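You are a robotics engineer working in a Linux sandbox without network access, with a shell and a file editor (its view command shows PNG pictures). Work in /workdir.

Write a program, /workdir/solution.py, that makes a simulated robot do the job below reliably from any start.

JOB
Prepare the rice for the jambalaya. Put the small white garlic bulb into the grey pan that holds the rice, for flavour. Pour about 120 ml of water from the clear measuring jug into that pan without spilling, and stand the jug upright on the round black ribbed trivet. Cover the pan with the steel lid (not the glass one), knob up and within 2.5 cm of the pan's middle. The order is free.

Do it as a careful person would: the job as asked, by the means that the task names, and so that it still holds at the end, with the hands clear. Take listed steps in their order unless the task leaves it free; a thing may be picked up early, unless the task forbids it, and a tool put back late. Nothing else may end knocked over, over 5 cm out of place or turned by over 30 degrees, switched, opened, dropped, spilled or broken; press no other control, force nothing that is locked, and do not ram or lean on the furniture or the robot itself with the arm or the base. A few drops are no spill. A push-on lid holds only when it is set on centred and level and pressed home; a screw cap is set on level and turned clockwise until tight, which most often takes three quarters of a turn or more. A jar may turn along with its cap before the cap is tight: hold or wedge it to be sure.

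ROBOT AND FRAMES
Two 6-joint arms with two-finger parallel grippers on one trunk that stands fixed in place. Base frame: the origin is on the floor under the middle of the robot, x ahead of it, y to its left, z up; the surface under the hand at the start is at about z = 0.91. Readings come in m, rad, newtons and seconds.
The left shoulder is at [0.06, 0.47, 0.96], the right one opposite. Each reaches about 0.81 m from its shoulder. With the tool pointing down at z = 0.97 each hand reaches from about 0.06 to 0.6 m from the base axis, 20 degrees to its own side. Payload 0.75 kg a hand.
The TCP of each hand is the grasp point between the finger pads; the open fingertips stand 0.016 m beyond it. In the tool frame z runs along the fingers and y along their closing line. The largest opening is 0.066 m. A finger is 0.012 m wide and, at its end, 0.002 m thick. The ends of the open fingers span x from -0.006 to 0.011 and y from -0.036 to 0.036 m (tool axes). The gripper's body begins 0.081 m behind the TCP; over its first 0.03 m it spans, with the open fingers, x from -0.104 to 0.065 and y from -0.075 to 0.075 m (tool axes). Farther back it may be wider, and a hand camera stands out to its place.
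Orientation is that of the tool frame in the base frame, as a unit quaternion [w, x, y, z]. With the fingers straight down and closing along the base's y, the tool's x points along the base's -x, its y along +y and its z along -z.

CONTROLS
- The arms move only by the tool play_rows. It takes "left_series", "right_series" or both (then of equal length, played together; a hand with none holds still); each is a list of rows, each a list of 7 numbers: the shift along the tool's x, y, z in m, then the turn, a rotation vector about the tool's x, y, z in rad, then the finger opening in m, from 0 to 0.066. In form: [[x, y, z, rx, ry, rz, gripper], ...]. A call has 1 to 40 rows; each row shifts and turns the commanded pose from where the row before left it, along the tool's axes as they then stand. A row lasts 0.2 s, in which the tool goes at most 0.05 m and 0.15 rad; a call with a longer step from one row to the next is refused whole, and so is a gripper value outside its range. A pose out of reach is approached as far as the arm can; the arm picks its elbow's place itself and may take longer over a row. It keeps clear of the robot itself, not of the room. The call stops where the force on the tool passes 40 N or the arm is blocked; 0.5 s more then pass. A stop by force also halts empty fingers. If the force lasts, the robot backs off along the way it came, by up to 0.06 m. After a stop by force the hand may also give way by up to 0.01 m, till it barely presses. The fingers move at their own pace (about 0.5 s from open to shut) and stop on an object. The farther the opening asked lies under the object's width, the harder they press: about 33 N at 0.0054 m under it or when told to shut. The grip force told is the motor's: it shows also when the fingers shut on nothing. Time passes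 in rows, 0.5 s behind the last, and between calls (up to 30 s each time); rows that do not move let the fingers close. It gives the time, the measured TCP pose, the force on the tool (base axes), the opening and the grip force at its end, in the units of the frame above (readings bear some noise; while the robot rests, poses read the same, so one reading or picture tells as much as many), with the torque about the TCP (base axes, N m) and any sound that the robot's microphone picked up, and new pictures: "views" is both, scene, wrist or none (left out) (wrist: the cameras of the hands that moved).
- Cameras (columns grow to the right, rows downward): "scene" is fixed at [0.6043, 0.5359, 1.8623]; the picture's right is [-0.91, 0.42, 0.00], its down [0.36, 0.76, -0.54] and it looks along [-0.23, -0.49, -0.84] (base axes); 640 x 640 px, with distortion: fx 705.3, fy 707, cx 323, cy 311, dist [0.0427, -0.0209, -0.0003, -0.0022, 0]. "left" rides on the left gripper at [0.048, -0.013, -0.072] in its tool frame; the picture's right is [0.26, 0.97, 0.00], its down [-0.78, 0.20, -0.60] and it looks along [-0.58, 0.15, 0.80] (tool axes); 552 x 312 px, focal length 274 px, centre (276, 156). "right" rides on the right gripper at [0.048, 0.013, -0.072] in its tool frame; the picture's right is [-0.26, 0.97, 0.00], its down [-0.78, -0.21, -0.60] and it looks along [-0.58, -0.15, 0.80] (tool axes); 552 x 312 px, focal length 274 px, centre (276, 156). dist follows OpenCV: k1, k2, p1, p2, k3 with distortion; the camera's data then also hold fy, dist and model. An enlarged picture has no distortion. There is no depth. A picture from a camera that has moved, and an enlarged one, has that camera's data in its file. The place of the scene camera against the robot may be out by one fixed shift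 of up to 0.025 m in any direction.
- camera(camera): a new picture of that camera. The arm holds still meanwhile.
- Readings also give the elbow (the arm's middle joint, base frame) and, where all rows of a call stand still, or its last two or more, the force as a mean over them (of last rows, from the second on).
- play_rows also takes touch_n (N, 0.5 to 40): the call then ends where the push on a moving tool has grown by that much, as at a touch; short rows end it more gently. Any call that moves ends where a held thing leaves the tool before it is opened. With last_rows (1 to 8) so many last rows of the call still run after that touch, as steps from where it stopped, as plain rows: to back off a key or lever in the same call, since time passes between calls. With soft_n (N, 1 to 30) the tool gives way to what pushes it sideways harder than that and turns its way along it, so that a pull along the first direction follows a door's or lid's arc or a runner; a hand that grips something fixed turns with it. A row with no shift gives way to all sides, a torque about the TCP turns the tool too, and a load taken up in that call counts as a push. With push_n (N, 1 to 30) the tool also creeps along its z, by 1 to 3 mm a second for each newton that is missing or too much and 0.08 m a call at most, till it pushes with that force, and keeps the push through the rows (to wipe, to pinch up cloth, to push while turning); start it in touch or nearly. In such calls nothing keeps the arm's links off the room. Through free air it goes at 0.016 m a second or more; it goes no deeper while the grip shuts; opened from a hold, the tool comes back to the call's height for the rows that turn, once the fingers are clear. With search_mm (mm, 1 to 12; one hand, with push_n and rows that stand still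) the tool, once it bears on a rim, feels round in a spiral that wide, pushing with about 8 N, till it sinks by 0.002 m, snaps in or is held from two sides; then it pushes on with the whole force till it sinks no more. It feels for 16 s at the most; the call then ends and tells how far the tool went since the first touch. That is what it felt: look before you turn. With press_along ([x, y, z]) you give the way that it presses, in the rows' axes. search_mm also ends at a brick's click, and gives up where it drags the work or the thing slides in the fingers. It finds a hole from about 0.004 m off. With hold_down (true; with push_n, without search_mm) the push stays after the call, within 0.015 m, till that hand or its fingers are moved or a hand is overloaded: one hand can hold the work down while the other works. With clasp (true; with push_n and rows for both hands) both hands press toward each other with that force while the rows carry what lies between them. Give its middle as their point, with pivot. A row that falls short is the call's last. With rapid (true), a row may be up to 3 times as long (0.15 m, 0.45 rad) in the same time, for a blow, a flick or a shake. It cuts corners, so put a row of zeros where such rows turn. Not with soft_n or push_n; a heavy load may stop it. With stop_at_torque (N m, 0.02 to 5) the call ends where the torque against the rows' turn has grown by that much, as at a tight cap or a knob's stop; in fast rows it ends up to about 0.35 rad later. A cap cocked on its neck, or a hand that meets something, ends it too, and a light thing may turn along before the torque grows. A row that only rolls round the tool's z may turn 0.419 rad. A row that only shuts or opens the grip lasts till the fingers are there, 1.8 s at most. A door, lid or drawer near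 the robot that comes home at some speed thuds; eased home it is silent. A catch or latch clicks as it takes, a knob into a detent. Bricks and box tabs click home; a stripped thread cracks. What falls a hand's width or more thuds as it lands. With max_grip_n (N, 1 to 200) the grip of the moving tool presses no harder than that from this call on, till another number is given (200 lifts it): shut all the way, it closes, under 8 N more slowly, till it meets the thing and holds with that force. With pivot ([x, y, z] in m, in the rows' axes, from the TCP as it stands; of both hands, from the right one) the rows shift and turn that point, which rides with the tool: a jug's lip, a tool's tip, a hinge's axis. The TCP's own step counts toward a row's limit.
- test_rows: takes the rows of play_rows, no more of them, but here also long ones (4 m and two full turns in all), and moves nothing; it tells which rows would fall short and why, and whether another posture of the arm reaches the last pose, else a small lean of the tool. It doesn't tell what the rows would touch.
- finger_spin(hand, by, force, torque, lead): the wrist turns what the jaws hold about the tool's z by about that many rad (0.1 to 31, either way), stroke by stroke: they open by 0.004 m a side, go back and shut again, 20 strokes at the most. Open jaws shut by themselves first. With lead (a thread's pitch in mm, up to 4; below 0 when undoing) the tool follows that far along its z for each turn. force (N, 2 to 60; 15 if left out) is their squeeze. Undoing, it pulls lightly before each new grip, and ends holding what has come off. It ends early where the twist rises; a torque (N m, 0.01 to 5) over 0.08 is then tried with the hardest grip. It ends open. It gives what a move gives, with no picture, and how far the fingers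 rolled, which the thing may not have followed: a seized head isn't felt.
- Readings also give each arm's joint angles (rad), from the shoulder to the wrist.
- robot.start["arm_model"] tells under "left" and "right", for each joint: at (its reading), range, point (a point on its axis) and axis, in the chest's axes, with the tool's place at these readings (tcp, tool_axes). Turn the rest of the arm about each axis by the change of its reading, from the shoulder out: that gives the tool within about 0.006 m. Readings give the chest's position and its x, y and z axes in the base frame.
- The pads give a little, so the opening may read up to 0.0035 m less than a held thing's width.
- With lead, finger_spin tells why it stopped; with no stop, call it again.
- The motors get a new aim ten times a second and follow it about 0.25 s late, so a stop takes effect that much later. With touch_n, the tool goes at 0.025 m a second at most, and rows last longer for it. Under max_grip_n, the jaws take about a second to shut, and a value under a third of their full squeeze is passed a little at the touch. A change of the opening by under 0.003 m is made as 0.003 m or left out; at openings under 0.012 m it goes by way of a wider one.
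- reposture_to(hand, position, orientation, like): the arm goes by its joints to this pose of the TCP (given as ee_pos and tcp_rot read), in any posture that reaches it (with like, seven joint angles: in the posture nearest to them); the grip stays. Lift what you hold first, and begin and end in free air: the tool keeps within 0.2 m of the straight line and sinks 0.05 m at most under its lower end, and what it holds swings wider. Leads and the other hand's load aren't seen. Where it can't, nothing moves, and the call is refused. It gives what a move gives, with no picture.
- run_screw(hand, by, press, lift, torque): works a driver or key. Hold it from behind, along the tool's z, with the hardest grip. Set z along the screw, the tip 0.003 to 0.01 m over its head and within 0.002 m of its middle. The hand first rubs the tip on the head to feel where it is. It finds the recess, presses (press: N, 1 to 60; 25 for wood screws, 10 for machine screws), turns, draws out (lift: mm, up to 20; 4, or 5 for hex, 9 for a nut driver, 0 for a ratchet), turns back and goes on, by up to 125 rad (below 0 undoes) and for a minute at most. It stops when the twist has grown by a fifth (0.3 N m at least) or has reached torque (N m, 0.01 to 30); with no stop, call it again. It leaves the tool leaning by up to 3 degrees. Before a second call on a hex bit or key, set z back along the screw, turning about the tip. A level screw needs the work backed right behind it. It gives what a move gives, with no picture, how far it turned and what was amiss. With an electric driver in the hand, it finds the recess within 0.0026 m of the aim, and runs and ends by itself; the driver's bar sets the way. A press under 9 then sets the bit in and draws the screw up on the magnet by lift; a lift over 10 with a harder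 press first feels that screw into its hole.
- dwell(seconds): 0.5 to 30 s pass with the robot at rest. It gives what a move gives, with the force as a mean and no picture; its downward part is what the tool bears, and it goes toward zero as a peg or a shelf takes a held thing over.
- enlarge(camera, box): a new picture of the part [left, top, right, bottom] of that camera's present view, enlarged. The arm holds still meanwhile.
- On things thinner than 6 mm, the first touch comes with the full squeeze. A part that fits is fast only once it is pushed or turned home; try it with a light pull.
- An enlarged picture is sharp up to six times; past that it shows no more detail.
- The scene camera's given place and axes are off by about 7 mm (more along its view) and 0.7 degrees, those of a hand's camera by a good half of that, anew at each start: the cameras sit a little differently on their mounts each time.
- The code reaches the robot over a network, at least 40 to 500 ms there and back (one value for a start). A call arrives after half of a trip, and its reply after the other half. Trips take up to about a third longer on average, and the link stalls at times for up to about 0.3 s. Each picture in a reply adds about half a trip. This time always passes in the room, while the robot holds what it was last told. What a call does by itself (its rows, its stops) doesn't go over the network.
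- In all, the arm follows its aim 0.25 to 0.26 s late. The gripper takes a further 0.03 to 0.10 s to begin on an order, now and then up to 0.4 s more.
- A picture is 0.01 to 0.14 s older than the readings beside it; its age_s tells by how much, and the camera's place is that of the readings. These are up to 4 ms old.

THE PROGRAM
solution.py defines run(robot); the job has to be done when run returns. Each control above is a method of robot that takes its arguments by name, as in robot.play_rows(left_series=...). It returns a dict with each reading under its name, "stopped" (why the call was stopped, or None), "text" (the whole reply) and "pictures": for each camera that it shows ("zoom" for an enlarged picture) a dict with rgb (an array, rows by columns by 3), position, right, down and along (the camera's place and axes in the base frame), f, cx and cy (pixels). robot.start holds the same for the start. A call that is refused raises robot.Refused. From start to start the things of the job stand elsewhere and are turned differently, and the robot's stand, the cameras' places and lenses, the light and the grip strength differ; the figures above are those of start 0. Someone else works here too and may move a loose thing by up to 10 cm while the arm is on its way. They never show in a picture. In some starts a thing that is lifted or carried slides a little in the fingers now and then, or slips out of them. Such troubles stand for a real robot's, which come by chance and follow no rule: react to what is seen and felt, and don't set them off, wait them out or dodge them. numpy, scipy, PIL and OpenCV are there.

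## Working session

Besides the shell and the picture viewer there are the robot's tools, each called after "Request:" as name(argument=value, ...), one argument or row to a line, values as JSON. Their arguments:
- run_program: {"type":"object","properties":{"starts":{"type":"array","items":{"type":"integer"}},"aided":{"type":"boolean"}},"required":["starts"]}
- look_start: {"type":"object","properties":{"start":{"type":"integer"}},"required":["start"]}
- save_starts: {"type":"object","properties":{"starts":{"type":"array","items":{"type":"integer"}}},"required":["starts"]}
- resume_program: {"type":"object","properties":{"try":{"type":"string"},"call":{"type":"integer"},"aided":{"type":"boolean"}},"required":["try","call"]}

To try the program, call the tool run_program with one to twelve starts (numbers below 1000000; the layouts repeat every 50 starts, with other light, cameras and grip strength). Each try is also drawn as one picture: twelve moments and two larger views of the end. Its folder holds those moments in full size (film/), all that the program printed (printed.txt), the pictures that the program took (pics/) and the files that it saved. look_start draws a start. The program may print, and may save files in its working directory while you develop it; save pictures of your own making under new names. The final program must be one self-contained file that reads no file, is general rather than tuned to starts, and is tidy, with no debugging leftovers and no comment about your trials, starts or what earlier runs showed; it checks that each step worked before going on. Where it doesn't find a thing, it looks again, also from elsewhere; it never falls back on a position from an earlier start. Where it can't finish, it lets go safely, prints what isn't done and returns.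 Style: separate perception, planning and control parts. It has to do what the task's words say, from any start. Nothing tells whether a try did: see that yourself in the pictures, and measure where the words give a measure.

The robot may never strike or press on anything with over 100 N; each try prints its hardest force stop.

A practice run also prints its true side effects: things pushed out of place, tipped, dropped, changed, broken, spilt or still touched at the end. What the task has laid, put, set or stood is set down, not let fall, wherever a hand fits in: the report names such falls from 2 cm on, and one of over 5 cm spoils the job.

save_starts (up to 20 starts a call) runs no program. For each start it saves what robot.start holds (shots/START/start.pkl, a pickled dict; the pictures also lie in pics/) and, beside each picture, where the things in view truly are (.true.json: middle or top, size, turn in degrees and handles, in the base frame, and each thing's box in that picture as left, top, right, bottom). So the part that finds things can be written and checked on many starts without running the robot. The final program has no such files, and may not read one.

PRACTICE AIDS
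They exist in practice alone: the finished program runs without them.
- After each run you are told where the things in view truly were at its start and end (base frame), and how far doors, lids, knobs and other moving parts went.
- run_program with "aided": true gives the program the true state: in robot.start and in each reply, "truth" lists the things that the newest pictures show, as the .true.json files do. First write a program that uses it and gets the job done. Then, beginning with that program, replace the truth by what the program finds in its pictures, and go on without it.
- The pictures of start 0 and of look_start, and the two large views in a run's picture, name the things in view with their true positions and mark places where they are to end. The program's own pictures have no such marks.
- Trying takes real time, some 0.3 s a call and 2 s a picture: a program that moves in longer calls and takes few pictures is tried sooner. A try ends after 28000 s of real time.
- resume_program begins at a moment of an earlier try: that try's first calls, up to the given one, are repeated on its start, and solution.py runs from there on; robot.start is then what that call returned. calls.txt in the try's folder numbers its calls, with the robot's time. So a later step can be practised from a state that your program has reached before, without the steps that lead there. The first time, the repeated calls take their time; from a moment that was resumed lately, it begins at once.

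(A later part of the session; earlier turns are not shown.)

```bash
cd /workdir; cat src/p5_plan.py
```

```text
# ======================================================================================
# Planning: kinematics, clearance and the choice of poses
# ======================================================================================

UPPER_ARM, FOREARM, HAND_LENGTH, ELBOW_BEND = 0.3059, 0.3, 0.1997, 0.1965
JOINT_LOW = np.array([-2.96, -1.815, 0.035, -2.96, -1.83, -2.96])
JOINT_HIGH = np.array([2.96, 1.22, 3.1, 2.96, 2.199, 2.96])
EASY_REACH, FULL_REACH = 0.582, 0.601  # from shoulder to wrist
TRAVEL_HEIGHT = COUNTER + 0.22  # of an empty hand
CARRY_HEIGHT = COUNTER + PAN_HEIGHT + 0.04  # of the underside of a carried thing
FULLY_OPEN, HANDLE_OPENING = 0.066, 0.031
HOVER = 0.04  # the height from which a thing is lowered
PAD = np.array([0.003, 0.0, 0.0])  # the middle between the finger pads, in the tool frame
SIDE_SIGN = {"left": 1, "right": -1}


def shoulder_of(side):
    return np.array([0.06, 0.47 * SIDE_SIGN[side], 0.96])


def tool_axes(heading, lean):
    """Fingers that close level, swung from straight down toward a heading."""
    return yawed(heading) @ np.diag([-1.0, 1.0, -1.0]) @ turn([0, -lean, 0])


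def gripping(point, heading, lean, beyond=0.0, roll=0.0):
    """The tool pose that has its pads on a point, or some way beyond it."""
    axes = tool_axes(heading, lean) @ yawed(roll)
    return Pose(point - axes @ PAD, axes).advanced(beyond)


def parking_pose(side):
    return Pose(np.array([0.23, 0.58 * SIDE_SIGN[side], COUNTER + 0.27]), tool_axes(0.0, 0.0))


def joint_angles(side, places, axes):
    """Joint angles for many tool poses, with the wrist bent forward, and the wrist's place from the shoulder."""
    wrist = places - axes[:, :, 2] * HAND_LENGTH - shoulder_of(side)
    span = np.clip(np.linalg.norm(wrist, axis=1), 0.05, UPPER_ARM + FOREARM - 1e-6)
    swing = np.arctan2(wrist[:, 1], wrist[:, 0])
    lift = (np.arctan2(np.hypot(wrist[:, 0], wrist[:, 1]), wrist[:, 2]) - ELBOW_BEND
            - np.arccos((UPPER_ARM ** 2 + span ** 2 - FOREARM ** 2) / (2 * UPPER_ARM * span)))
    elbow = np.pi + ELBOW_BEND - np.arccos((UPPER_ARM ** 2 + FOREARM ** 2 - span ** 2) / (2 * UPPER_ARM * FOREARM))
    rest = Rotation.from_euler("ZY", np.column_stack([swing, lift + elbow])).inv().as_matrix() @ axes
    roll, spin = np.arctan2(rest[:, 1, 2], rest[:, 0, 2]), np.arctan2(rest[:, 2, 1], -rest[:, 2, 0])
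    pitch, mirror = np.arccos(np.clip(rest[:, 2, 2], -1, 1)), -SIDE_SIGN[side]
    return np.column_stack([mirror * swing, lift, elbow, mirror * roll, pitch, mirror * spin]), wrist


def in_steps(route, distance, angle):
    """Places and axes along a route of poses, no farther apart than a distance and an angle."""
    places, axes = [route[0].at[None]], [route[0].axes[None]]
    for a, b in zip(route, route[1:]):
        swing = rotvec_of(b.axes @ a.axes.T)
        count = int(max(np.linalg.norm(b.at - a.at) / distance, np.linalg.norm(swing) / angle)) + 1
        shares = np.arange(1, count + 1)[:, None] / count
        places.append(a.at + shares * (b.at - a.at))
        axes.append(Rotation.from_rotvec(shares * swing).as_matrix() @ a.axes)
    return np.concatenate(places), np.concatenate(axes)


def penalty(value, fine, fatal):
    """Nothing while a value is fine, up to 1 as it nears the fatal one, and infinite beyond."""
    share = (value - fine) / (fatal - fine)
    return np.inf if share > 1 else max(share, 0.0) ** 2


@lru_cache(maxsize=None)
def hand_points(opening):
    """Points along all edges of the hand's blocks."""
    edges = []
    for front, back in hand_blocks(opening):
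        edges += [*zip(front, back), *zip(front, np.roll(front, 1, axis=0)), *zip(back, np.roll(back, 1, axis=0))]
    return np.concatenate([line(a, b, int(np.linalg.norm(b - a) / 0.012) + 2) for a, b in edges])


def clearance(points, obstacles):
    """The least distance from some points to upright cylinders and tubes on the counter."""
    least = np.inf
    for obstacle in obstacles:
        radial = np.hypot(points[..., 0] - obstacle.x, points[..., 1] - obstacle.y)
        beside = np.maximum(radial - obstacle.radius, obstacle.hollow - radial)
        above = points[..., 2] - COUNTER - obstacle.top
        gaps = np.hypot(np.maximum(beside, 0), np.maximum(above, 0)) + np.minimum(np.maximum(beside, above), 0)
        least = min(least, gaps.min())
    return least


@dataclass
class Load:
    """A thing in the fingers."""
    shape: Shape
    opening: float  # of the fingers when they are clear of it
    held_at: np.ndarray  # the TCP in the thing's frame
    axes: np.ndarray  # the thing's axes in the tool frame

    @classmethod
    def taken(cls, shape, opening, thing, tool):
        return cls(shape, opening, thing.inverse()(tool.at), tool.axes.T @ thing.axes)

    @property
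    def in_tool(self):
        return Pose(-self.axes @ self.held_at, self.axes)

    def tool_for(self, thing):
        return thing @ self.in_tool.inverse()


@dataclass
class Plan:
    cost: float
    route: list  # tool poses; the last is the goal
    thing: Pose = None  # where the held thing is at the goal


def cheapest(plans):
    return min(plans, key=lambda plan: plan.cost)


def pouring_pose(pan, heading, tilt):
    """The jug, tilted about its lip, which comes in over the pan as the jug's belly lifts."""
    degrees = np.degrees(tilt)
    back = np.interp(degrees, [0, 25, 45], [0.125, 0.08, 0.025])
    height = np.interp(degrees, [0, 25, 42, 60], [0.135, 0.125, 0.092, 0.065])
    axes = yawed(heading) @ turn([0, -tilt, 0])
    return Pose(pan.at + back * level_direction(heading) + UP * (PAN_HEIGHT + height) - axes @ JUG_LIP, axes)


def water_kept(tilt):
    """How much water the jug can hold at a tilt."""
    heights = np.linspace(JUG_FLOOR, JUG_HEIGHT, 200)
    radii = 0.0474 + 0.07 * heights
    chord = np.clip((-0.064 + (JUG_HEIGHT - heights) / np.tan(tilt)) / radii, -1, 1)
    areas = radii ** 2 * (np.arcsin(chord) + chord * np.sqrt(1 - chord ** 2) + np.pi / 2)
    return 1e6 * areas.mean() * (JUG_HEIGHT - JUG_FLOOR)


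def tilt_keeping(volume):
    tilts = rad(np.arange(85.0, 15.0, -0.5))
    return np.interp(volume, [water_kept(tilt) for tilt in tilts], tilts)


class Planner:
    """Chooses routes for one arm among the things as they now stand."""

    def __init__(self, side, offset, twist, world, eye):
        self.side, self.offset, self.twist, self.world, self.eye = side, offset, twist, world, eye
        self.shoulder = shoulder_of(side) + offset

    def strain(self, places, axes):
        joints, wrist = joint_angles(self.side, places - self.offset, axes @ self.twist.T)
        jumps = np.abs(np.diff(joints, axis=0, prepend=joints[:1]))
        return (penalty(np.linalg.norm(wrist, axis=1).max(), EASY_REACH, FULL_REACH)
                + penalty(np.hypot(wrist[:, 0], wrist[:, 1]).min(), 0.18, 0.11)
                + penalty(np.minimum(joints - JOINT_LOW, JOINT_HIGH - joints).min(), 0.3, 0.05)
                + penalty(joints[:, 4].min(), 0.4, 0.08) + penalty(jumps.max(), 0.5, 1.0) + 0.015 * jumps.sum())

    def cost(self, route, opening, load=None, besides=None, room=0.035):
        """How awkward a route is for the arm, and how close it takes hand and load to other things."""
        places, axes = in_steps(route, 0.025, 0.12)
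        cost = self.strain(places, axes)
        if cost == np.inf:
            return cost
        points = hand_points(opening)
        if load:
            points = np.concatenate([points, load.in_tool(load.shape.hull)])
        points = (points @ axes.transpose(0, 2, 1) + places[:, None]).astype(np.float32)
        obstacles = self.world.obstacles(besides=load.shape if load else besides)
        lowest = points[:, :len(hand_points(opening)), 2].min() - COUNTER
        return cost + 2 * penalty(clearance(points, obstacles), room, 0.002) + penalty(lowest, 0.008, 0.0)

    def heading_to(self, place):
        return bearing(place - self.shoulder)

    def wrist_of(self, pose):
        return pose(-HAND_LENGTH * self.twist[2])

    def overreach(self, pose):
        """How much too far out the wrist lies for an easy reach."""
        wrist = self.wrist_of(pose) - self.shoulder
        return max(np.hypot(wrist[0], wrist[1]) - np.sqrt(max(EASY_REACH ** 2 - wrist[2] ** 2, 0.04)), 0.0)

    def raised(self, pose, rise):
        """A pose lifted, and drawn toward the shoulder as far as an easy reach needs."""
        pose = pose.shifted(UP * max(rise, 0.0))
        return pose.shifted(-self.overreach(pose) * level_direction(self.heading_to(self.wrist_of(pose))))

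    def between(self, a, b):
        """Poses on the way from one to another that keep within an easy reach."""
        return [self.raised(a.towards(b, share), 0.0) for share in (0.25, 0.5, 0.75)]

    def leaning_for_reach(self, point, heading, roll, stretch):
        """The most upright tool pose at a point that the arm reaches with at most this much overreach."""
        poses = (gripping(point, heading, lean, roll=roll) for lean in rad(np.arange(0, 80, 1.5)))
        return next((pose for pose in poses if self.overreach(pose) <= stretch), gripping(point, heading, rad(80)))

    def viewpoint(self, point, mount):
        """A pose from which the hand's camera looks down at a point."""
        axes = tool_axes(self.heading_to(point), rad(6))
        pose = Pose(point - axes @ (mount.at + 0.29 * mount.axes[:, 2]), axes)
        return self.raised(pose, TRAVEL_HEIGHT - pose.at[2])

    def travel(self, start, goal):
        """A route for the empty hand, over everything; it may turn the hand first or last."""
        up, over = (self.raised(pose, TRAVEL_HEIGHT - pose.at[2]) for pose in (start, goal))
        halfway = (up.at + over.at) / 2
        vias = [self.between(up, over)] + [[self.raised(Pose(halfway, tool_axes(self.heading_to(halfway) + rad(swing), rad(35))), 0)]
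                       for swing in (-60, 0, 60)]
        routes = [[start, up, *via, over, goal] for via in vias]
        return cheapest(Plan(self.cost(route, FULLY_OPEN, room=0.02), route) for route in routes)

    def lift(self, tool, load):
        rise = CARRY_HEIGHT - (tool @ load.in_tool)(load.shape.hull)[:, 2].min()
        return [tool, tool.shifted(UP * np.clip(rise, 0, 0.015)), self.raised(tool, rise)]

    def carry(self, start, goal, load):
        """A route with a load, which goes up over other things as far as it needs to."""
        up, over = self.lift(start, load), self.lift(goal, load)[-1]
        routes = [[*up, *self.between(up[-1], over), over, goal], [*up, goal]]
        return cheapest(Plan(self.cost(route, load.opening, load), route) for route in routes)

    def best_grasp(self, start, shape, approaches, opening, afterwards):
        """Of several (cost, approach) pairs, the one that best suits the way there and what follows."""
        rated = []
        for cost, approach in approaches:
            load = Load.taken(shape, opening, self.world[shape], approach[-1])
            cost += self.cost(approach, opening, besides=shape) + self.cost(self.lift(approach[-1], load), opening, load)
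            rated.append((cost, approach, load))
        best = Plan(np.inf, [])
        for cost, approach, load in sorted(rated, key=lambda each: each[0]):
            if cost >= best.cost:
                break
            way = self.travel(start, approach[0])
            if cost + way.cost < best.cost:
                later = afterwards(self.lift(approach[-1], load)[-1], load)
                best = cheapest([best, Plan(cost + way.cost + later, way.route[:-1] + approach)])
        return best

    def approaches_from_above(self, point, leans, beyond):
        for lean in rad(leans):
            for swing in rad([0, -20, 20, -40, 40, -65, 65]):
                grasp = gripping(point, self.heading_to(point) + swing, lean, beyond)
                yield 0.3 * lean + 0.1 * abs(swing), [grasp.advanced(-0.11), grasp.advanced(-0.04), grasp]

    def approaches_to_handle(self):
        """The fingers swoop in from the side, to close on the flat faces of the handle."""
        jug = self.world[JUG]
        point = jug(handle_middle(0.09))
        for side in (1, -1):
            for swing in rad([0, 7, 14]):
                heading = jug.yaw + side * (np.pi / 2 + swing)
                for lean in rad([57, 63, 69, 76, 83]):
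                    grasp = gripping(point, heading, lean, 0.006)
                    yield (abs(lean - rad(67)) + 3 * swing,
                           [gripping(point, heading, lean - rad(25), -0.11), grasp.advanced(-0.045), grasp])

    def garlic_grasp(self, start):
        approaches = self.approaches_from_above(self.world[GARLIC](UP * GARLIC_WAIST), [10, 25, 40, 55], -0.007)
        return self.best_grasp(start, GARLIC, approaches, FULLY_OPEN, lambda tool, load: 0.0)

    def lid_grasp(self, start):
        approaches = self.approaches_from_above(self.world[LID](UP * KNOB_MIDDLE), [15, 25, 35, 43, 50, 56, 62, 68], 0)
        return self.best_grasp(start, LID, approaches, FULLY_OPEN,
                               lambda tool, load: self.set_down(tool, load, self.world.lid_seat).cost)

    def jug_grasp(self, start):
        def afterwards(tool, load):
            pour = self.pour(tool, load)
            return pour.cost + self.set_down(pour.route[-1], load, self.world.jug_seat).cost

        return self.best_grasp(start, JUG, self.approaches_to_handle(), HANDLE_OPENING, afterwards)

    def deepest_in_pan(self, spot, heading, roll):
        """The lowest pose over a spot in the pan at which the hand, even if a little off, misses the rim."""
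        play = np.array([[-0.004], [0.0], [0.004]]) * level_direction(heading)
        obstacles = self.world.obstacles(besides=GARLIC)
        for height in np.arange(PAN_FLOOR + GARLIC_WAIST + 0.007, PAN_HEIGHT + 0.02, 0.003):
            pose = self.leaning_for_reach(spot + UP * height, heading, roll, 0.016)
            if clearance(pose(hand_points(FULLY_OPEN)) + play[:, None], obstacles) > 0:
                break
        return pose

    def into_pan(self, start, load):
        """The route over the pan, and down to the lowest place that the hand can take the garlic to.

        Where the hand has to lean far, it goes deeper when it is rolled over by half a turn.
        """
        pan, up, plans = self.world[PAN], self.lift(start, load), []
        for roll, swing in rad([(0, 0), (0, 25), (0, -25), (180, 9), (180, -9), (180, 18), (180, -18)]):
            heading = self.heading_to(pan.at) + swing
            for aside in np.arange(-0.016, 0.025, 0.008):
                spot = pan.at + aside * level_direction(heading)
                bottom = self.deepest_in_pan(spot, heading, roll)
                entry = self.leaning_for_reach(spot + UP * (PAN_HEIGHT + 0.07), heading, roll, 0.005)
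                route = [*up, *self.between(up[-1], entry), entry, bottom]
                cost = self.cost(route[:-1], FULLY_OPEN, load) + 100 * (bottom.at[2] - COUNTER)
                plans.append(Plan(cost + 5 * abs(aside) + 0.25 * start.gap_to(entry)[1], route))
        return cheapest(plans)

    def peek_at_pan(self, entry, mount):
        """A pose near the entry from which the hand's camera sees the rim all round the garlic."""
        sight = entry.axes @ mount.axes[:, 2]
        return self.raised(Pose(self.world[PAN](UP * PAN_HEIGHT) + sight * 0.06 / min(sight[2], -0.5), entry.axes), 0)

    def hidden_share(self, tool, thing, shape):
        """How much of a held thing the hand hides from the scene camera."""
        rays = thing(shape.hull) - self.eye
        hand = tool(hand_points(HANDLE_OPENING)) - self.eye
        along = rays @ hand.T / np.linalg.norm(rays, axis=1)[:, None]
        aside = (hand ** 2).sum(axis=1) - along ** 2
        return ((aside < 0.018 ** 2) & (along < np.linalg.norm(rays, axis=1)[:, None])).any(axis=1).mean()

    def pour(self, start, load):
        """The route to the place beside the pan from which the jug is best tipped."""
        plans = []
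        for heading in rad(np.arange(0, 360, 12)):
            jugs = [pouring_pose(self.world[PAN], heading, rad(tilt)) for tilt in (0, 25, 45, 60, 72)]
            sweep = [load.tool_for(jug) for jug in jugs]
            cost = self.cost(sweep, HANDLE_OPENING, load, room=0.012)
            if cost < np.inf:
                way = self.carry(start, sweep[0], load)
                plans.append(Plan(cost + way.cost + self.hidden_share(sweep[0], jugs[0], JUG), way.route, jugs[0]))
        return cheapest(plans + [Plan(np.inf, [start])])

    def set_down(self, start, load, seat):
        """The route to a pose just over a seat, with the thing turned so that the hand can leave."""
        plans = []
        for heading in rad(np.arange(0, 360, 12)):
            thing = Pose(seat + UP * HOVER, yawed(heading))
            hover = load.tool_for(thing)
            down = hover.shifted(-UP * HOVER)
            cost = self.cost([hover, down, down.advanced(-0.07)], load.opening, besides=load.shape, room=0.025)
            if cost < np.inf:
                way = self.carry(start, hover, load)
                plans.append(Plan(cost + way.cost, way.route, thing))
        return cheapest(plans + [Plan(np.inf, [start])])
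```

```bash
cd /workdir; cat src/p6_arm.py src/p7_job.py
```

```text
# ======================================================================================
# Control: one arm
# ======================================================================================

ROW_TIME, MOST_ROWS = 0.2, 40
BRISK, STEADY, GENTLE = (0.16, 0.6), (0.09, 0.4), (0.03, 0.2)  # speeds of shift and of turn
NO_LEAD = Pose(np.zeros(3), np.eye(3))


def eased(route, speed):
    """One pose for each row along a route, with a soft start and a soft end."""
    places, axes = in_steps(route, speed[0] * ROW_TIME / 4, speed[1] * ROW_TIME / 4)
    index, last, poses = 0, len(places) - 1, []
    while index < last:
        index += min(4, len(poses) + 1, max((last - index + 1) // 2, 1))
        poses.append(Pose(places[index], axes[index]))
    return poses


class Arm:
    """Moves one hand by poses in the world.

    The motors' reading is off from the true pose by an offset and a twist, which sightings
    correct. The reading in turn trails the command, which lead makes up for.
    """

    def __init__(self, robot, side):
        self.robot, self.side = robot, side
        self.read(robot.start)
        self.command, self.opening = self.reading, FULLY_OPEN
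        self.offset, self.twist = np.zeros(3), np.eye(3)
        self.lead = NO_LEAD
        self.load, self.grip_width = None, 0.0
        picture = robot.start["pictures"][side]
        self.reported_mount = self.reading.inverse() @ View.reported_camera(picture)
        self.mount = camera_mount(picture, self.reading, self.width)

    def read(self, reply):
        w, x, y, z = reply[f"{self.side}_tcp_rot"]
        self.reading = Pose(np.array(reply[f"{self.side}_ee_pos"]), Rotation.from_quat([x, y, z, w]).as_matrix())
        self.width = reply[f"{self.side}_gripper_width"]
        self.elbow = np.array(reply[f"{self.side}_elbow"])

    @property
    def tool(self):
        return Pose(self.reading.at + self.offset, self.reading.axes @ self.twist)

    def correct_to(self, tool):
        self.offset, self.twist = tool.at - self.reading.at, self.reading.axes.T @ tool.axes

    def blocks(self):
        """Corners of the convex parts of hand and arm."""
        cube = 0.03 * np.array([[x, y, z] for x in (-1, 1) for y in (-1, 1) for z in (-1, 1)])
        joints = [self.tool.advanced(-HAND_LENGTH).at, self.elbow + self.offset, shoulder_of(self.side) + self.offset]
        return ([self.tool(block.reshape(-1, 3)) for block in hand_blocks(self.width)]
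                + [np.concatenate([a + cube, b + cube]) for a, b in zip(joints, joints[1:])])

    def view(self):
        """A new picture from the hand's camera, without the fingers and what they hold."""
        picture = self.robot.camera(camera=self.side)["pictures"][self.side]
        self.reading = View.reported_camera(picture) @ self.reported_mount.inverse()
        view = View(picture, self.tool @ self.mount)
        for side in (1, -1):
            view.hide(self.tool(np.concatenate([finger_corners(self.width, side, z) for z in (0.016, -0.045, -0.07)])))
        if self.load:
            view.hide((self.tool @ self.load.in_tool)(self.load.shape.hull))
        return view

    def command_for(self, tool):
        return Pose(tool.at - self.offset + self.lead.at, self.lead.axes @ tool.axes @ self.twist.T)

    def play(self, commands, **options):
        """Send one row for each commanded pose. Tells whether they all ran without a touch."""
        for first in range(0, len(commands), MOST_ROWS):
            rows, last = [], self.command
            for command in commands[first:first + MOST_ROWS]:
                step, last = last.inverse() @ command, command
                rows.append([*step.at.tolist(), *rotvec_of(step.axes).tolist(), self.opening])
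            reply = self.robot.play_rows(**{f"{self.side}_series": rows}, **options)
            self.read(reply)
            stopped, fell_short = reply["stopped"], "is now the measured" in reply["text"]
            self.command = self.reading if stopped or fell_short else last
            if stopped and not fell_short:
                self.command = self.command_for(self.tool)
            if self.load and self.width < 0.4 * self.grip_width:
                name, self.load = self.load.shape.name, None
                raise Setback(f"the {name} slipped out of the fingers")
            if stopped and "touch_n" in options:
                return False
            if stopped or fell_short:
                raise Setback(f"the {self.side} arm did not get through: {stopped or 'out of reach'}")
        return True

    def move(self, route, speed, rest=0, **options):
        commands = eased([self.command] + [self.command_for(pose) for pose in route], speed)
        return self.play(commands + commands[-1:] * rest, **options)

    def settle(self, goal, tolerance=0.002):
        """Lead the command on until the soft joints have brought the tool to the goal."""
        for _ in range(3):
            distance, angle = self.tool.gap_to(goal)
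            if distance < tolerance and angle < 10 * tolerance:
                return
            shift = np.clip(self.lead.at + 0.9 * (goal.at - self.tool.at), -0.03, 0.03)
            swing = rotvec_of(self.lead.axes) + 0.9 * rotvec_of(goal.axes @ self.tool.axes.T)
            self.lead = Pose(shift, turn(np.clip(swing, -0.1, 0.1)))
            self.move([goal], GENTLE, rest=1)

    def go(self, route, speed, tolerance=0.002):
        if self.tool.gap_to(route[-1])[0] > 0.02:
            self.lead = NO_LEAD
        self.move(route, speed, rest=1)
        self.settle(route[-1], tolerance)

    def lower(self, goal):
        """Let the load down till something bears it, which shows as the reading stays behind the command."""
        self.lead = Pose(self.lead.at * [1, 1, 0], self.lead.axes)
        self.move([goal.shifted(UP * 0.018)], (0.045, 0.25), rest=1)
        free = self.reading.at[2] - self.command.at[2]
        for depth in np.arange(0.004, 0.035, 0.007):
            self.move([goal.shifted(-UP * depth)], (0.02, 0.2), rest=1)
            if self.reading.at[2] - self.command.at[2] - free > 0.005:
                self.play([self.command.towards(self.reading, 0.5), self.reading])
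                return
        raise Setback(f"nothing bears the {self.load.shape.name}")

    def set_fingers(self, opening):
        self.opening = opening
        self.play([self.command])

    def grip(self, load, thinnest):
        self.set_fingers(0.0)
        if self.width < thinnest:
            self.set_fingers(load.opening)
            raise Setback(f"the fingers missed the {load.shape.name}")
        self.load, self.grip_width = load, self.width

    def release(self):
        opening, self.load = self.load.opening, None
        self.set_fingers(opening)
        self.play([self.command] * 2)


# ======================================================================================
# The job
# ======================================================================================

WATER_WANTED, WATER_SHORTFALL, TRIAL_POUR = 120, 9, 65
ATTEMPTS = 5
WRIST_GIVE = rad(4)  # by about this much the full jug leans the hand over


class Job:
    def __init__(self, robot):
        self.robot, self.world = robot, World()
        self.left, self.right = Arm(robot, "left"), Arm(robot, "right")
        self.scene = SceneCamera(robot, self.world, [self.left, self.right])
        self.taken_from = {}
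        self.water_at_first, self.water_now, self.tilt_bias = None, None, None

    def planner(self, arm):
        return Planner(arm.side, arm.offset, arm.twist, self.world, self.scene.eye)

    @staticmethod
    def route_of(plan, purpose):
        if plan.cost == np.inf:
            raise Setback(f"there is no clear way to {purpose}")
        return plan.route[1:]

    # ---- looking

    def travel(self, arm, goal):
        arm.move(self.planner(arm).travel(arm.tool, goal).route[1:], BRISK, rest=1)

    def park(self, arm):
        if not arm.load and arm.tool.gap_to(parking_pose(arm.side))[0] > 0.05:
            self.travel(arm, parking_pose(arm.side))

    def look_down_at(self, arm, point):
        self.travel(arm, self.planner(arm).viewpoint(point, arm.mount))

    def search_with_hands(self, shape):
        for x, y in [(0.42, 0.15), (0.42, -0.2), (0.42, 0.38), (0.42, -0.4), (0.62, 0.2), (0.62, -0.25)]:
            arm = self.left if y > 0 else self.right
            if arm.load:
                continue
            self.look_down_at(arm, np.array([x, y, COUNTER]))
            view = arm.view()
            found = self.world.candidates(view, JUG_BODY if shape is JUG else shape, 0.025, 0.04)
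            sighting = found[0] if found and found[0].merit > 0.62 else None
            if sighting and shape is JUG:
                sighting = with_heading(view, sighting.pose)
            if sighting:
                self.world.poses[shape] = Pose(sighting.pose.at * [1, 1, 0] + UP * COUNTER, yawed(sighting.pose.yaw))
            self.park(arm)
            if sighting:
                self.scene.confirm(shape, self.world[shape])
                return True
        return False

    def find(self, shape):
        """Bring a thing's place up to date: by a close look, a wide one, or from the hands."""
        if shape in self.world.poses and self.scene.confirm(shape, self.world[shape]):
            return
        for arm in (self.left, self.right):
            self.park(arm)
        if not (self.scene.find(shape) or self.search_with_hands(shape)):
            raise Setback(f"the {shape.name} is nowhere to be seen")

    def align(self, arm, shape, across, tilt, anchor):
        """See a standing thing from the hand, and take any difference for an error of the arm."""
        known, view = self.world[shape], arm.view()
        self.world.hide_pan(view, known)
        sighting = locate(view, shape, known, across, min(across, 0.025), 0.002 if shape is GARLIC else tilt, least=0.35)
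        if sighting:
            seen = sighting.pose
            arm.correct_to(arm.tool.turned(known.axes @ seen.axes.T, seen(anchor)).shifted(known(anchor) - seen(anchor)))
        else:
            self.still_there(shape)
        return bool(sighting)

    def measure_load(self, arm, tilt):
        """See the held thing with the scene camera, and correct the arm and the hold by that."""
        load = arm.load
        guess = arm.tool @ load.in_tool
        view = self.scene.look_at(load.shape, guess, 0.03)
        sighting = locate(view, load.shape, guess, 0.25 * tilt + 0.008, 0.25 * tilt + 0.005, tilt)
        if not sighting:
            return view, None
        arm.correct_to(Pose(sighting.pose(load.held_at), arm.tool.axes))
        load.axes = arm.tool.axes.T @ sighting.pose.axes
        return view, sighting.pose

    # ---- handling

    def pick(self, arm, shape, choose_grasp, opening, thinnest):
        self.find(shape)
        thing = self.world[shape]
        self.look_down_at(arm, thing(UP * shape.height / 2))
        self.align(arm, shape, 0.075, 0.06, UP * shape.height / 2)
        *way, near, grasp = self.route_of(choose_grasp(self.planner(arm), arm.tool), f"the {shape.name}")
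        anchor = thing.inverse()(grasp.at)
        arm.opening = opening
        arm.go(way, BRISK, 0.004)
        self.align(arm, shape, 0.022, 0.045, anchor)
        arm.go([near], STEADY, 0.003)
        self.align(arm, shape, 0.014, 0.02, anchor)
        arm.go([near], GENTLE)
        arm.go([grasp], GENTLE)
        self.align(arm, shape, 0.01, 0.01, anchor)
        arm.settle(grasp, 0.003)
        arm.grip(Load.taken(shape, opening, thing, arm.tool), thinnest)
        self.taken_from[shape] = self.world.poses.pop(shape)
        arm.move([grasp.shifted(UP * 0.025)], GENTLE, rest=1)

    def hold_at(self, arm, goal):
        """Bring the held thing to a pose as the scene camera sees it; gives the last view and pose."""
        for tilt in (0.06, 0.025, 0.025):
            view, seen = self.measure_load(arm, tilt)
            if not seen:
                break
            distance, angle = seen.gap_to(goal)
            if distance < 0.004 and angle < rad(2):
                break
            arm.go([arm.load.tool_for(goal)], GENTLE)
        else:
            view, seen = self.measure_load(arm, 0.025)
        return view, seen

    def still_there(self, shape):
        before = self.world[shape]
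        if not self.scene.confirm(shape, before) or level_distance(before.at, self.world[shape].at) > 0.008:
            raise Setback(f"the {shape.name} is not where it was")

    def set_down(self, arm, seat, support=None):
        shape = arm.load.shape
        plan = self.planner(arm).set_down(arm.tool, arm.load, seat)
        arm.go(self.route_of(plan, f"the place for the {shape.name}"), STEADY, 0.005)
        _, seen = self.hold_at(arm, plan.thing)
        seated = plan.thing.shifted(-UP * HOVER)
        arm.lower(arm.load.tool_for(seated))
        arm.release()
        self.world.poses[shape] = seated
        self.back_off(arm)

    def back_off(self, arm):
        away = arm.tool.advanced(-0.06)
        arm.move([away], (0.05, 0.2))

    # ---- the steps

    def survey(self):
        for arm in (self.left, self.right):
            self.park(arm)
        for shape in (PAN, LID, TRIVET, JUG, GARLIC):
            if shape not in self.world.poses:
                self.find(shape)
        self.world.note_jars(self.scene.view_of(self.scene.picture), 0.027)
        self.world.note_jars(self.right.view(), 0.04)

    def add_garlic(self):
        arm = self.left
        if not arm.load:
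            self.pick(arm, GARLIC, Planner.garlic_grasp, FULLY_OPEN, 0.03)
        self.find(PAN)
        *way, entry, _ = self.route_of(self.planner(arm).into_pan(arm.tool, arm.load), "the pan")
        arm.go([*way, self.planner(arm).peek_at_pan(entry, arm.mount)], (0.12, 0.6), 0.01)
        self.align(arm, PAN, 0.045, 0.035, UP * PAN_HEIGHT)
        *way, entry, bottom = self.route_of(self.planner(arm).into_pan(arm.tool, arm.load), "the pan")
        arm.go([*way, entry, entry.towards(bottom, 0.3)], STEADY, 0.005)
        try:
            self.still_there(PAN)
            arm.lower(bottom)
            self.still_there(PAN)
            arm.release()
        finally:
            arm.move([entry.shifted(UP * 0.015)], (0.05, 0.3), rest=1)
        arm.view()
        self.look_down_at(arm, self.world[PAN].at)
        arm.view()
        self.park(arm)

    def tip(self, heading, tilt):
        """Tip the jug over the pan, hold it till the stream has died down, and right it."""
        arm = self.right

        def sweep(begin, end):
            tilts = np.linspace(begin, end, int(abs(end - begin) / rad(4)) + 2)[1:]
            return [arm.load.tool_for(pouring_pose(self.world[PAN], heading, each)) for each in tilts]

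        dry = min(tilt_keeping(self.water_now), tilt) - rad(9)
        arm.go(sweep(0.0, dry), (0.07, rad(13)), 0.004)
        try:
            self.still_there(PAN)
            arm.move(sweep(dry, tilt), (0.03, rad(4)), rest=15)
            reached = (arm.tool @ arm.load.in_tool).tilt
        finally:
            if arm.load:
                arm.move(sweep((arm.tool @ arm.load.in_tool).tilt, 0.0), (0.07, rad(14)), rest=4)
        return reached

    def add_water(self):
        arm = self.right
        if not arm.load:
            self.pick(arm, JUG, Planner.jug_grasp, HANDLE_OPENING, 0.003)
            arm.load.axes = arm.load.axes @ turn([0, -WRIST_GIVE, 0])
        self.find(PAN)
        plan = self.planner(arm).pour(arm.tool, arm.load)
        arm.go(self.route_of(plan, "the side of the pan"), STEADY, 0.005)
        aimed = None
        for _ in range(6):
            view, jug = self.hold_at(arm, plan.thing)
            if not jug:
                raise Setback("the jug in the hand cannot be made out")
            volume, _ = water_in(view, jug, 50, 750)
            if self.water_at_first is None:
                self.water_at_first = volume
            if aimed and self.water_now - volume > 12:
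                self.tilt_bias = tilt_keeping(volume) - aimed
            self.water_now = volume
            missing = WATER_WANTED - (self.water_at_first - volume)
            print(f"Water in the pan: {WATER_WANTED - missing:.0f} ml")
            if missing < WATER_SHORTFALL:
                return
            if self.tilt_bias is not None:
                aimed = tilt_keeping(volume - missing) - self.tilt_bias
            else:
                aimed = aimed + rad(2.5) if aimed else tilt_keeping(volume - min(missing, TRIAL_POUR)) - rad(1)
            self.tip(plan.thing.yaw, aimed)
        raise Trouble("too little water came out of the jug")

    def stand_jug(self):
        arm = self.right
        if not arm.load:
            self.pick(arm, JUG, Planner.jug_grasp, HANDLE_OPENING, 0.003)
        self.find(TRIVET)
        self.set_down(arm, self.world.jug_seat)
        self.park(arm)
        self.check_seated(JUG, self.world.jug_seat, 0.035)

    def cover_pan(self):
        arm = self.left
        if not arm.load:
            self.pick(arm, LID, Planner.lid_grasp, FULLY_OPEN, 0.015)
        self.find(PAN)
        self.set_down(arm, self.world.lid_seat)
        self.park(arm)
        self.check_seated(LID, self.world.lid_seat, 0.015)

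    def check_seated(self, shape, seat, tolerance):
        pose = self.scene.confirm(shape, self.world[shape])
        if not pose:
            raise Setback(f"the {shape.name} is not where it was set down")
        if level_distance(pose.at, seat) > tolerance or pose.tilt > rad(8):
            raise Setback(f"the {shape.name} does not sit well")

    def recover(self):
        for arm in (self.left, self.right):
            if not arm.load and arm.tool.gap_to(parking_pose(arm.side))[0] > 0.05:
                if arm.opening == 0:
                    arm.set_fingers(HANDLE_OPENING if arm is self.right else FULLY_OPEN)
                self.back_off(arm)
                self.park(arm)

    def attempt(self, step):
        for _ in range(ATTEMPTS - 1):
            try:
                return step()
            except Setback as setback:
                print(f"Trying again, because {setback}.")
                self.recover()
        return step()


def run(robot):
    job = Job(robot)
    steps = [("find the things", job.survey), ("put the garlic into the pan", job.add_garlic),
             ("pour the water", job.add_water), ("stand the jug on the trivet", job.stand_jug),
             ("cover the pan", job.cover_pan)]
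    for number, (_, step) in enumerate(steps):
        try:
            job.attempt(step)
        except (Trouble, robot.Refused) as trouble:
            print(f"Stopping, because {trouble}. Not done: " + ", ".join(name for name, _ in steps[number:]) + ".")
            return
    print("Done.")
```

```bash
cd /workdir; cat dev/wrap.py dev/nopour.py dev/lib.py dev/lag.py dev/forces.py dev/fits.py dev/plan.py dev/ed.py
```

```text
# ---------------- development wrapper
import pickle, time, traceback
np.set_printoptions(precision=4, suppress=True, linewidth=200)
_TN={'pan':'rice pan','steel lid':'steel lid','trivet':'trivet','garlic':'garlic bulb','jug':'measuring jug'}
class _Rec:
    def __init__(s,robot): s.robot=robot; s.start=robot.start; s.Refused=robot.Refused; s.n=0; s.calls=[]; s.fits=[]; s.T={}; s.t=0; s.note(robot.start); s.f=open('log.txt','w')
    def note(s,r):
        seen=set()
        for t in r.get('truth',[]):
            if 'centre' in t and t['name'] not in seen: s.T[t['name']]=t; seen.add(t['name'])
        s.t=r.get('time_s',s.t)
    def log(s,*a): print(f'[{s.n} {s.t:.0f}s]',*a,file=s.f,flush=True)
    def __getattr__(s,name):
        def f(**kw):
            t0=time.time(); r=getattr(s.robot,name)(**kw); s.n+=1; s.note(r); s.calls.append((s.n,name,kw,dict(r),time.time()-t0))
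            extra=[l for l in r['text'].split('\n') if not l.startswith(('left_','right_','time_s','chest','left joints','right joints','stops so far','taken')) and 'of its own' not in l]
            if extra: s.log(name,extra)
            return r
        return f
def _true(name):
    t=_R.T.get(_TN[name])
    if t is None: return None
    c=np.array(t['centre'],float); c[2]=t['foot_top_z'][0]; a=rad(t['yaw'])
    if name=='jug': c=c-0.013*level_direction(a)
    return Pose(c,yawed(a)),t['tilt']
_mm=lambda v:np.round(np.asarray(v)*1000).astype(int).tolist()
_locate=locate
def locate(view,shape,guess,across,vertical,tilt,least=0.45):
    t0=time.time(); s=_locate(view,shape,guess,across,vertical,tilt,-1.0); who=traceback.extract_stack(limit=2)[0].name
    _R.fits.append(dict(n=_R.n,who=who,shape=[k for k in('JUG','JUG_BODY','PAN','LID','TRIVET','GARLIC') if globals()[k] is shape][0],cam=(view.camera.at,view.camera.axes),usable=view.usable>0,guess=(guess.at,guess.axes),args=(across,vertical,tilt,least),pose=s and (s.pose.at,s.pose.axes),merit=s and s.merit,truth=_R.T.get(_TN[shape.name])))
    if s is None: _R.log(who,shape.name,'NONE'); return None
    tr=_true(shape.name); h=UP*shape.height/2
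    _R.log(who,shape.name,f'sup {s.support:.2f} shown {s.shown:.2f}{"" if s.beats(least) else " REJECTED"} shift',_mm(s.pose(h)-guess(h)),'turn',np.degrees(rotvec_of(s.pose.axes@guess.axes.T)).round(1),f'tilt {np.degrees(s.pose.tilt):.1f}',('vs true',_mm(s.pose.at-tr[0].at),tr[1]) if tr and who!='align' else '',f'{time.time()-t0:.1f}s')
    return s if s.beats(least) else None
_wh=with_heading
def with_heading(view,body,least=0.45):
    s=_wh(view,body,-1.0); tr=_true('jug')
    _R.log('heading',s and f'merit {s.merit:.2f} yaw {np.degrees(s.pose.yaw):.1f}',tr and f'true {np.degrees(tr[0].yaw):.0f}')
    return s if s and s.beats(least) else None
_wi=water_in
def water_in(view,jug,least,most):
    r=_wi(view,jug,least,most); _R.log('water %.1f standout %.2f'%r); return r
def _traced(cls,name,after):
    f=getattr(cls,name)
    def g(self,*a,**k):
        try: r=f(self,*a,**k)
        except Exception as e: _R.log(name,'raised',repr(e)); raise
        _R.log(name,after(self,a,r)); return r
    setattr(cls,name,g)
_traced(Arm,'settle',lambda s,a,r:f'{s.side} left {_mm(a[0].at-s.tool.at)} {np.degrees(s.tool.gap_to(a[0])[1]):.1f}deg lead {_mm(s.lead.at)} {np.degrees(rotvec_of(s.lead.axes)).round(1)} offset {_mm(s.offset)} twist {np.degrees(rotvec_of(s.twist)).round(1)}')
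_traced(Arm,'grip',lambda s,a,r:f'{a[0].shape.name} width {s.width} truth {_R.T.get(_TN[a[0].shape.name],{}).get("centre")}')
_traced(Arm,'lower',lambda s,a,r:f'left {_mm(a[0].at-s.tool.at)} truth {_R.T.get(_TN[s.load.shape.name],{}).get("centre")}')
_traced(Arm,'release',lambda s,a,r:f'width {s.width} tool {s.tool.at}')
_traced(Job,'tip',lambda s,a,r:f'aimed {np.degrees(a[1]):.2f} reached {np.degrees(r):.2f}')
_ro=Job.route_of
def _route_of(plan,purpose):
    g=plan.route[-1] if plan.route else None
    _R.log('plan',purpose,f'{plan.cost:.2f}',g and f'{g.at} heading {np.degrees(wrapped(bearing(g.axes[:,1])-np.pi/2)):.0f} lean {np.degrees(np.arccos(-g.axes[2,2])):.0f}'); return _ro(plan,purpose)
Job.route_of=staticmethod(_route_of)
_print=print
def print(*a,**k):
    _print(*a,**k)
    if 'file' not in k: _R.log('PRINT',*a)
_run=run
def run(robot):
    global _R
    _R=_Rec(robot)
    try: (_MAIN if '_MAIN' in globals() else _run)(_R)
    except Exception: print(traceback.format_exc())
    finally: pickle.dump((_R.start,_R.calls,_R.fits),open('calls.pkl','wb'))
WATER_WANTED=0
ATTEMPTS=2
import sys,glob,pickle,json,time
import numpy as np
np.set_printoptions(precision=4,suppress=True,linewidth=200)
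for f in sorted(glob.glob('/workdir/src/p*.py')): exec(compile(open(f).read(),f,'exec'))
def shot(s):
    d=pickle.load(open(f'/workdir/shots/{s}/start.pkl','rb')); T={}
    for c in ['scene','left','right']:
        for t in json.load(open(f'/workdir/shots/{s}/pics/000_{c}.true.json'))['things']:
            if 'centre' in t: T.setdefault(t['name'],t)
            elif t['name']=='trivet': T.setdefault('trivet',dict(t,centre=t['top'][:2]+[0.919]))
    return d,T
def tool_of(r,side):
    q=r[side+'_tcp_rot']; return Pose(np.array(r[side+'_ee_pos']),Rotation.from_quat([*q[1:],q[0]]).as_matrix())
def draw(view,curves,scale=1,crop=None,col=(0,0,255),im=None,every=2):
    if im is None: im=cv2.resize(view.rgb[...,::-1].astype(np.uint8),None,fx=scale,fy=scale,interpolation=cv2.INTER_CUBIC)
    for k,p in curves:
        for u,v in ((view.project(p)[::every]+0.5)*scale-0.5).round().astype(int):
            if 0<=u<im.shape[1] and 0<=v<im.shape[0]: im[v,u]=col; im[min(v+1,im.shape[0]-1),u]=col
    return im
def mont(ims,cols,name='a.png',scale=1):
    rows=[]
    for k in range(0,len(ims),cols):
        r=ims[k:k+cols]; H=max(i.shape[0] for i in r)
        rows.append(np.hstack([np.pad(i,((0,H-i.shape[0]),(0,0),(0,0))) for i in r]))
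    W=max(r.shape[1] for r in rows)
    im=np.vstack([np.pad(r,((0,0),(0,W-r.shape[1]),(0,0))) for r in rows])
    if scale!=1: im=cv2.resize(im,None,fx=scale,fy=scale,interpolation=cv2.INTER_AREA)
    cv2.imwrite('/workdir/pics/'+name,im)
def calls(run): return pickle.load(open(f'/workdir/runs/{run}/calls.pkl','rb'))
def truths(r):
    T={}
    for t in r.get('truth',[]):
        if 'centre' in t: T.setdefault(t['name'],t)
    return T
def true_pose(T,name):
    t=T[name]; c=np.array(t['centre'],float); c[2]=t.get('foot_top_z',[0.91])[0]; a=rad(t['yaw'])
    if name=='measuring jug': c=c-0.013*level_direction(a)
    return Pose(c,yawed(a))
def flank(eye,heights,radii,kind):
    slope=np.gradient(radii,heights); rho=np.hypot(eye[0],eye[1])
    half=np.arccos(np.clip((radii+slope*(eye[2]-heights))/rho,-1,1)); out=[]
    for s in (1,-1):
        a=bearing(eye)+s*half; p=np.column_stack([radii*np.cos(a),radii*np.sin(a),heights]); out.append((kind,p[::s]))
    return out
def mount_of(st,side):
    p=st['pictures'][side]; M=tool_of(st,side).inverse()@View.reported_camera(p); v=View(p,M); c=finger_outline(0.066)
    g=np.mgrid[-12:13:1.5,-12:13:1.5,-8:9:4].reshape(3,-1).T/1000
    f=fit_outline(v,c,Pose(g[match(v,c,g,2.0).argmax()],np.eye(3)),[0.005]*3+[0.007]*3,6)
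    return f.pose.inverse()@M
def handview(r,last,side,M):
    T=tool_of(last,side); v=View(r['pictures'][side],T@M)
    for sd in(1,-1): v.hide(T(np.vstack([finger_corners(last[side+'_gripper_width'],sd,z) for z in(0.016,-0.045,-0.07)])))
    return v,T
def fitview(C,f):
    st,cs,_=C; r=[c for c in cs if c[0]==f['n']][0][3]; p=list(r['pictures'].values())[0]
    v=View(p,Pose(*f['cam'])); v.usable=f['usable'].astype(np.float32); return v
def showfit(C,f,scale=1,pose=None):
    v=fitview(C,f); S=globals()[f['shape']]; g=Pose(*f['guess'])
    im=cv2.resize((v.rgb[...,::-1]*(0.6+0.4*v.usable[...,None])).astype(np.uint8),None,fx=scale,fy=scale,interpolation=cv2.INTER_CUBIC)
    draw(v,[(k,g(p)) for k,p in S.curves(v,g)],scale,im=im,col=(255,0,0),every=3)
    P=pose or (f['pose'] and Pose(*f['pose']))
    if P: draw(v,[(k,P(p)) for k,p in S.curves(v,P)],scale,im=im,col=(0,0,255),every=2)
    cv2.putText(im,f"{f['n']} {f['who']} {f['merit'] and round(f['merit'],2)}",(4,14),0,0.5,(0,255,0),1); return im
exec(open('/workdir/dev/lib.py').read())
def lagdata(run,sd):
    C=calls(run); cmd=tool_of(C[0],sd); out=[]; qprev=np.array(C[0][sd+'_joint angles'])[[0,1,3,4,5,6]]
    for n,name,kw,r,t in [c if len(c)==5 else (*c,0) for c in C[1]]:
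        if sd+'_series' not in kw: continue
        ps=[cmd]
        for row in kw[sd+'_series']: cmd=cmd@Pose(np.array(row[:3]),turn(row[3:6])); ps.append(cmd)
        if r['stopped'] or 'now the measured' in r['text']: break
        Q,_=joint_angles(sd,np.array([p.at for p in ps]),np.array([p.axes for p in ps]))
        T=tool_of(r,sd); qr=joint_angles(sd,T.at[None],T.axes[None])[0][0]; q=np.array(r[sd+'_joint angles'])[[0,1,3,4,5,6]]
        out.append((n,Q,qr,q,q-qprev,r[sd+'_gripper_width'])); qprev=q
    return out
if __name__=='__main__' and len(sys.argv)>2:
  for n,Q,qr,q,dq,w in lagdata(sys.argv[1],sys.argv[2]):
    print(n,'lag',np.round((Q[-1]-qr)*1000).astype(int),'moved',np.round(dq*1000).astype(int),'ik-q',np.round((qr-q)*1000).astype(int),'q',q.round(2))
# forces.py run side from to
exec(open('/workdir/dev/lib.py').read())
C=calls(sys.argv[1]); sd=sys.argv[2]
for n,name,kw,r,t in C[1]:
    if int(sys.argv[3])<=n<=int(sys.argv[4]) and sd+'_series' in kw:
        rows=np.array(kw[sd+'_series']); print(n,r['time_s'],len(rows),{k:v for k,v in kw.items() if 'series' not in k},r[sd+'_ee_pos'],r[sd+'_force'],r[sd+'_ft_torque'],r[sd+'_gripper_width'],r['stopped'])
# fits.py cols scale run:n,n,n ...
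exec(open('/workdir/dev/lib.py').read())
ims=[]
for a in sys.argv[3:]:
    run,ns=a.split(':'); C=calls(run)
    for f in C[2]:
        if (ns.isalpha() and (ns==f['who'] or ns.upper()==f['shape'])) or str(f['n']) in ns.split(','): ims.append(showfit(C,f,float(sys.argv[2])))
mont(ims,int(sys.argv[1]))
exec(open('/workdir/dev/lib.py').read())
N={'rice pan':PAN,'steel lid':LID,'trivet':TRIVET,'garlic bulb':GARLIC,'measuring jug':JUG}
def world_of(T):
    w=World()
    for n,sh in N.items(): w.poses[sh]=true_pose(T,n)
    for n,t in T.items():
        if n not in N and n!='lid': w.clutter.append(Cylinder(*t['centre'][:2],t['size'][0]/2,t['foot_top_z'][1]-COUNTER))
    return w
deg=lambda a:int(round(np.degrees(a)))
def hl(p): return f'h{deg(bearing(p.axes[:,1])-np.pi/2)} l{deg(np.arccos(-p.axes[2,2]))}'
if __name__=='__main__' and len(sys.argv)>2:
  for s in range(int(sys.argv[2]),int(sys.argv[3])):
    d,T=shot(s); w=world_of(T); eye=np.array(d['pictures']['scene']['position']); o=f'{s}:'; t0=time.time()
    L=Planner('left',np.zeros(3),np.eye(3),w,eye); R=Planner('right',np.zeros(3),np.eye(3),w,eye)
    if 'g' in sys.argv[1]:
        p=L.garlic_grasp(parking_pose('left')); o+=f' G {p.cost:.1f}'
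        if p.route:
            g=p.route[-1]; ld=Load.taken(GARLIC,FULLY_OPEN,w[GARLIC],g); q=L.into_pan(g,ld); o+=f' {hl(g)} in {q.cost:.1f}'
            if q.route: b=q.route[-1]; o+=f' {hl(b)} fall {((b@ld.in_tool)(UP*GARLIC_WAIST)[2]-0.917-0.019)*1000:.0f} off {level_distance(b.at,w[PAN].at)*1000:.0f}'
    if 'l' in sys.argv[1]:
        p=L.lid_grasp(parking_pose('left')); o+=f' L {p.cost:.1f}'
        if p.route: o+=' '+hl(p.route[-1])
    if 'j' in sys.argv[1]:
        p=R.jug_grasp(parking_pose('right')); o+=f' J yaw {deg(w[JUG].yaw)} {p.cost:.1f}'
        if p.route:
            g=p.route[-1]; ld=Load.taken(JUG,HANDLE_OPENING,w[JUG],g); q=R.pour(g,ld); u=R.set_down(q.route[-1],ld,w.jug_seat)
            o+=f' {hl(g)} pour {deg(q.thing.yaw)} {q.cost:.1f} hid {R.hidden_share(q.route[-1],q.thing,JUG):.2f} triv {deg(u.thing.yaw)} {u.cost:.1f}'
    print(o,f'{time.time()-t0:.1f}s',flush=True)
def sub(f,a,b,n=1):
    p='/workdir/'+f; s=open(p).read(); assert s.count(a)>=1,(f,a)
    assert n!=1 or s.count(a)==1,(f,a,s.count(a)); open(p,'w').write(s.replace(a,b))
```

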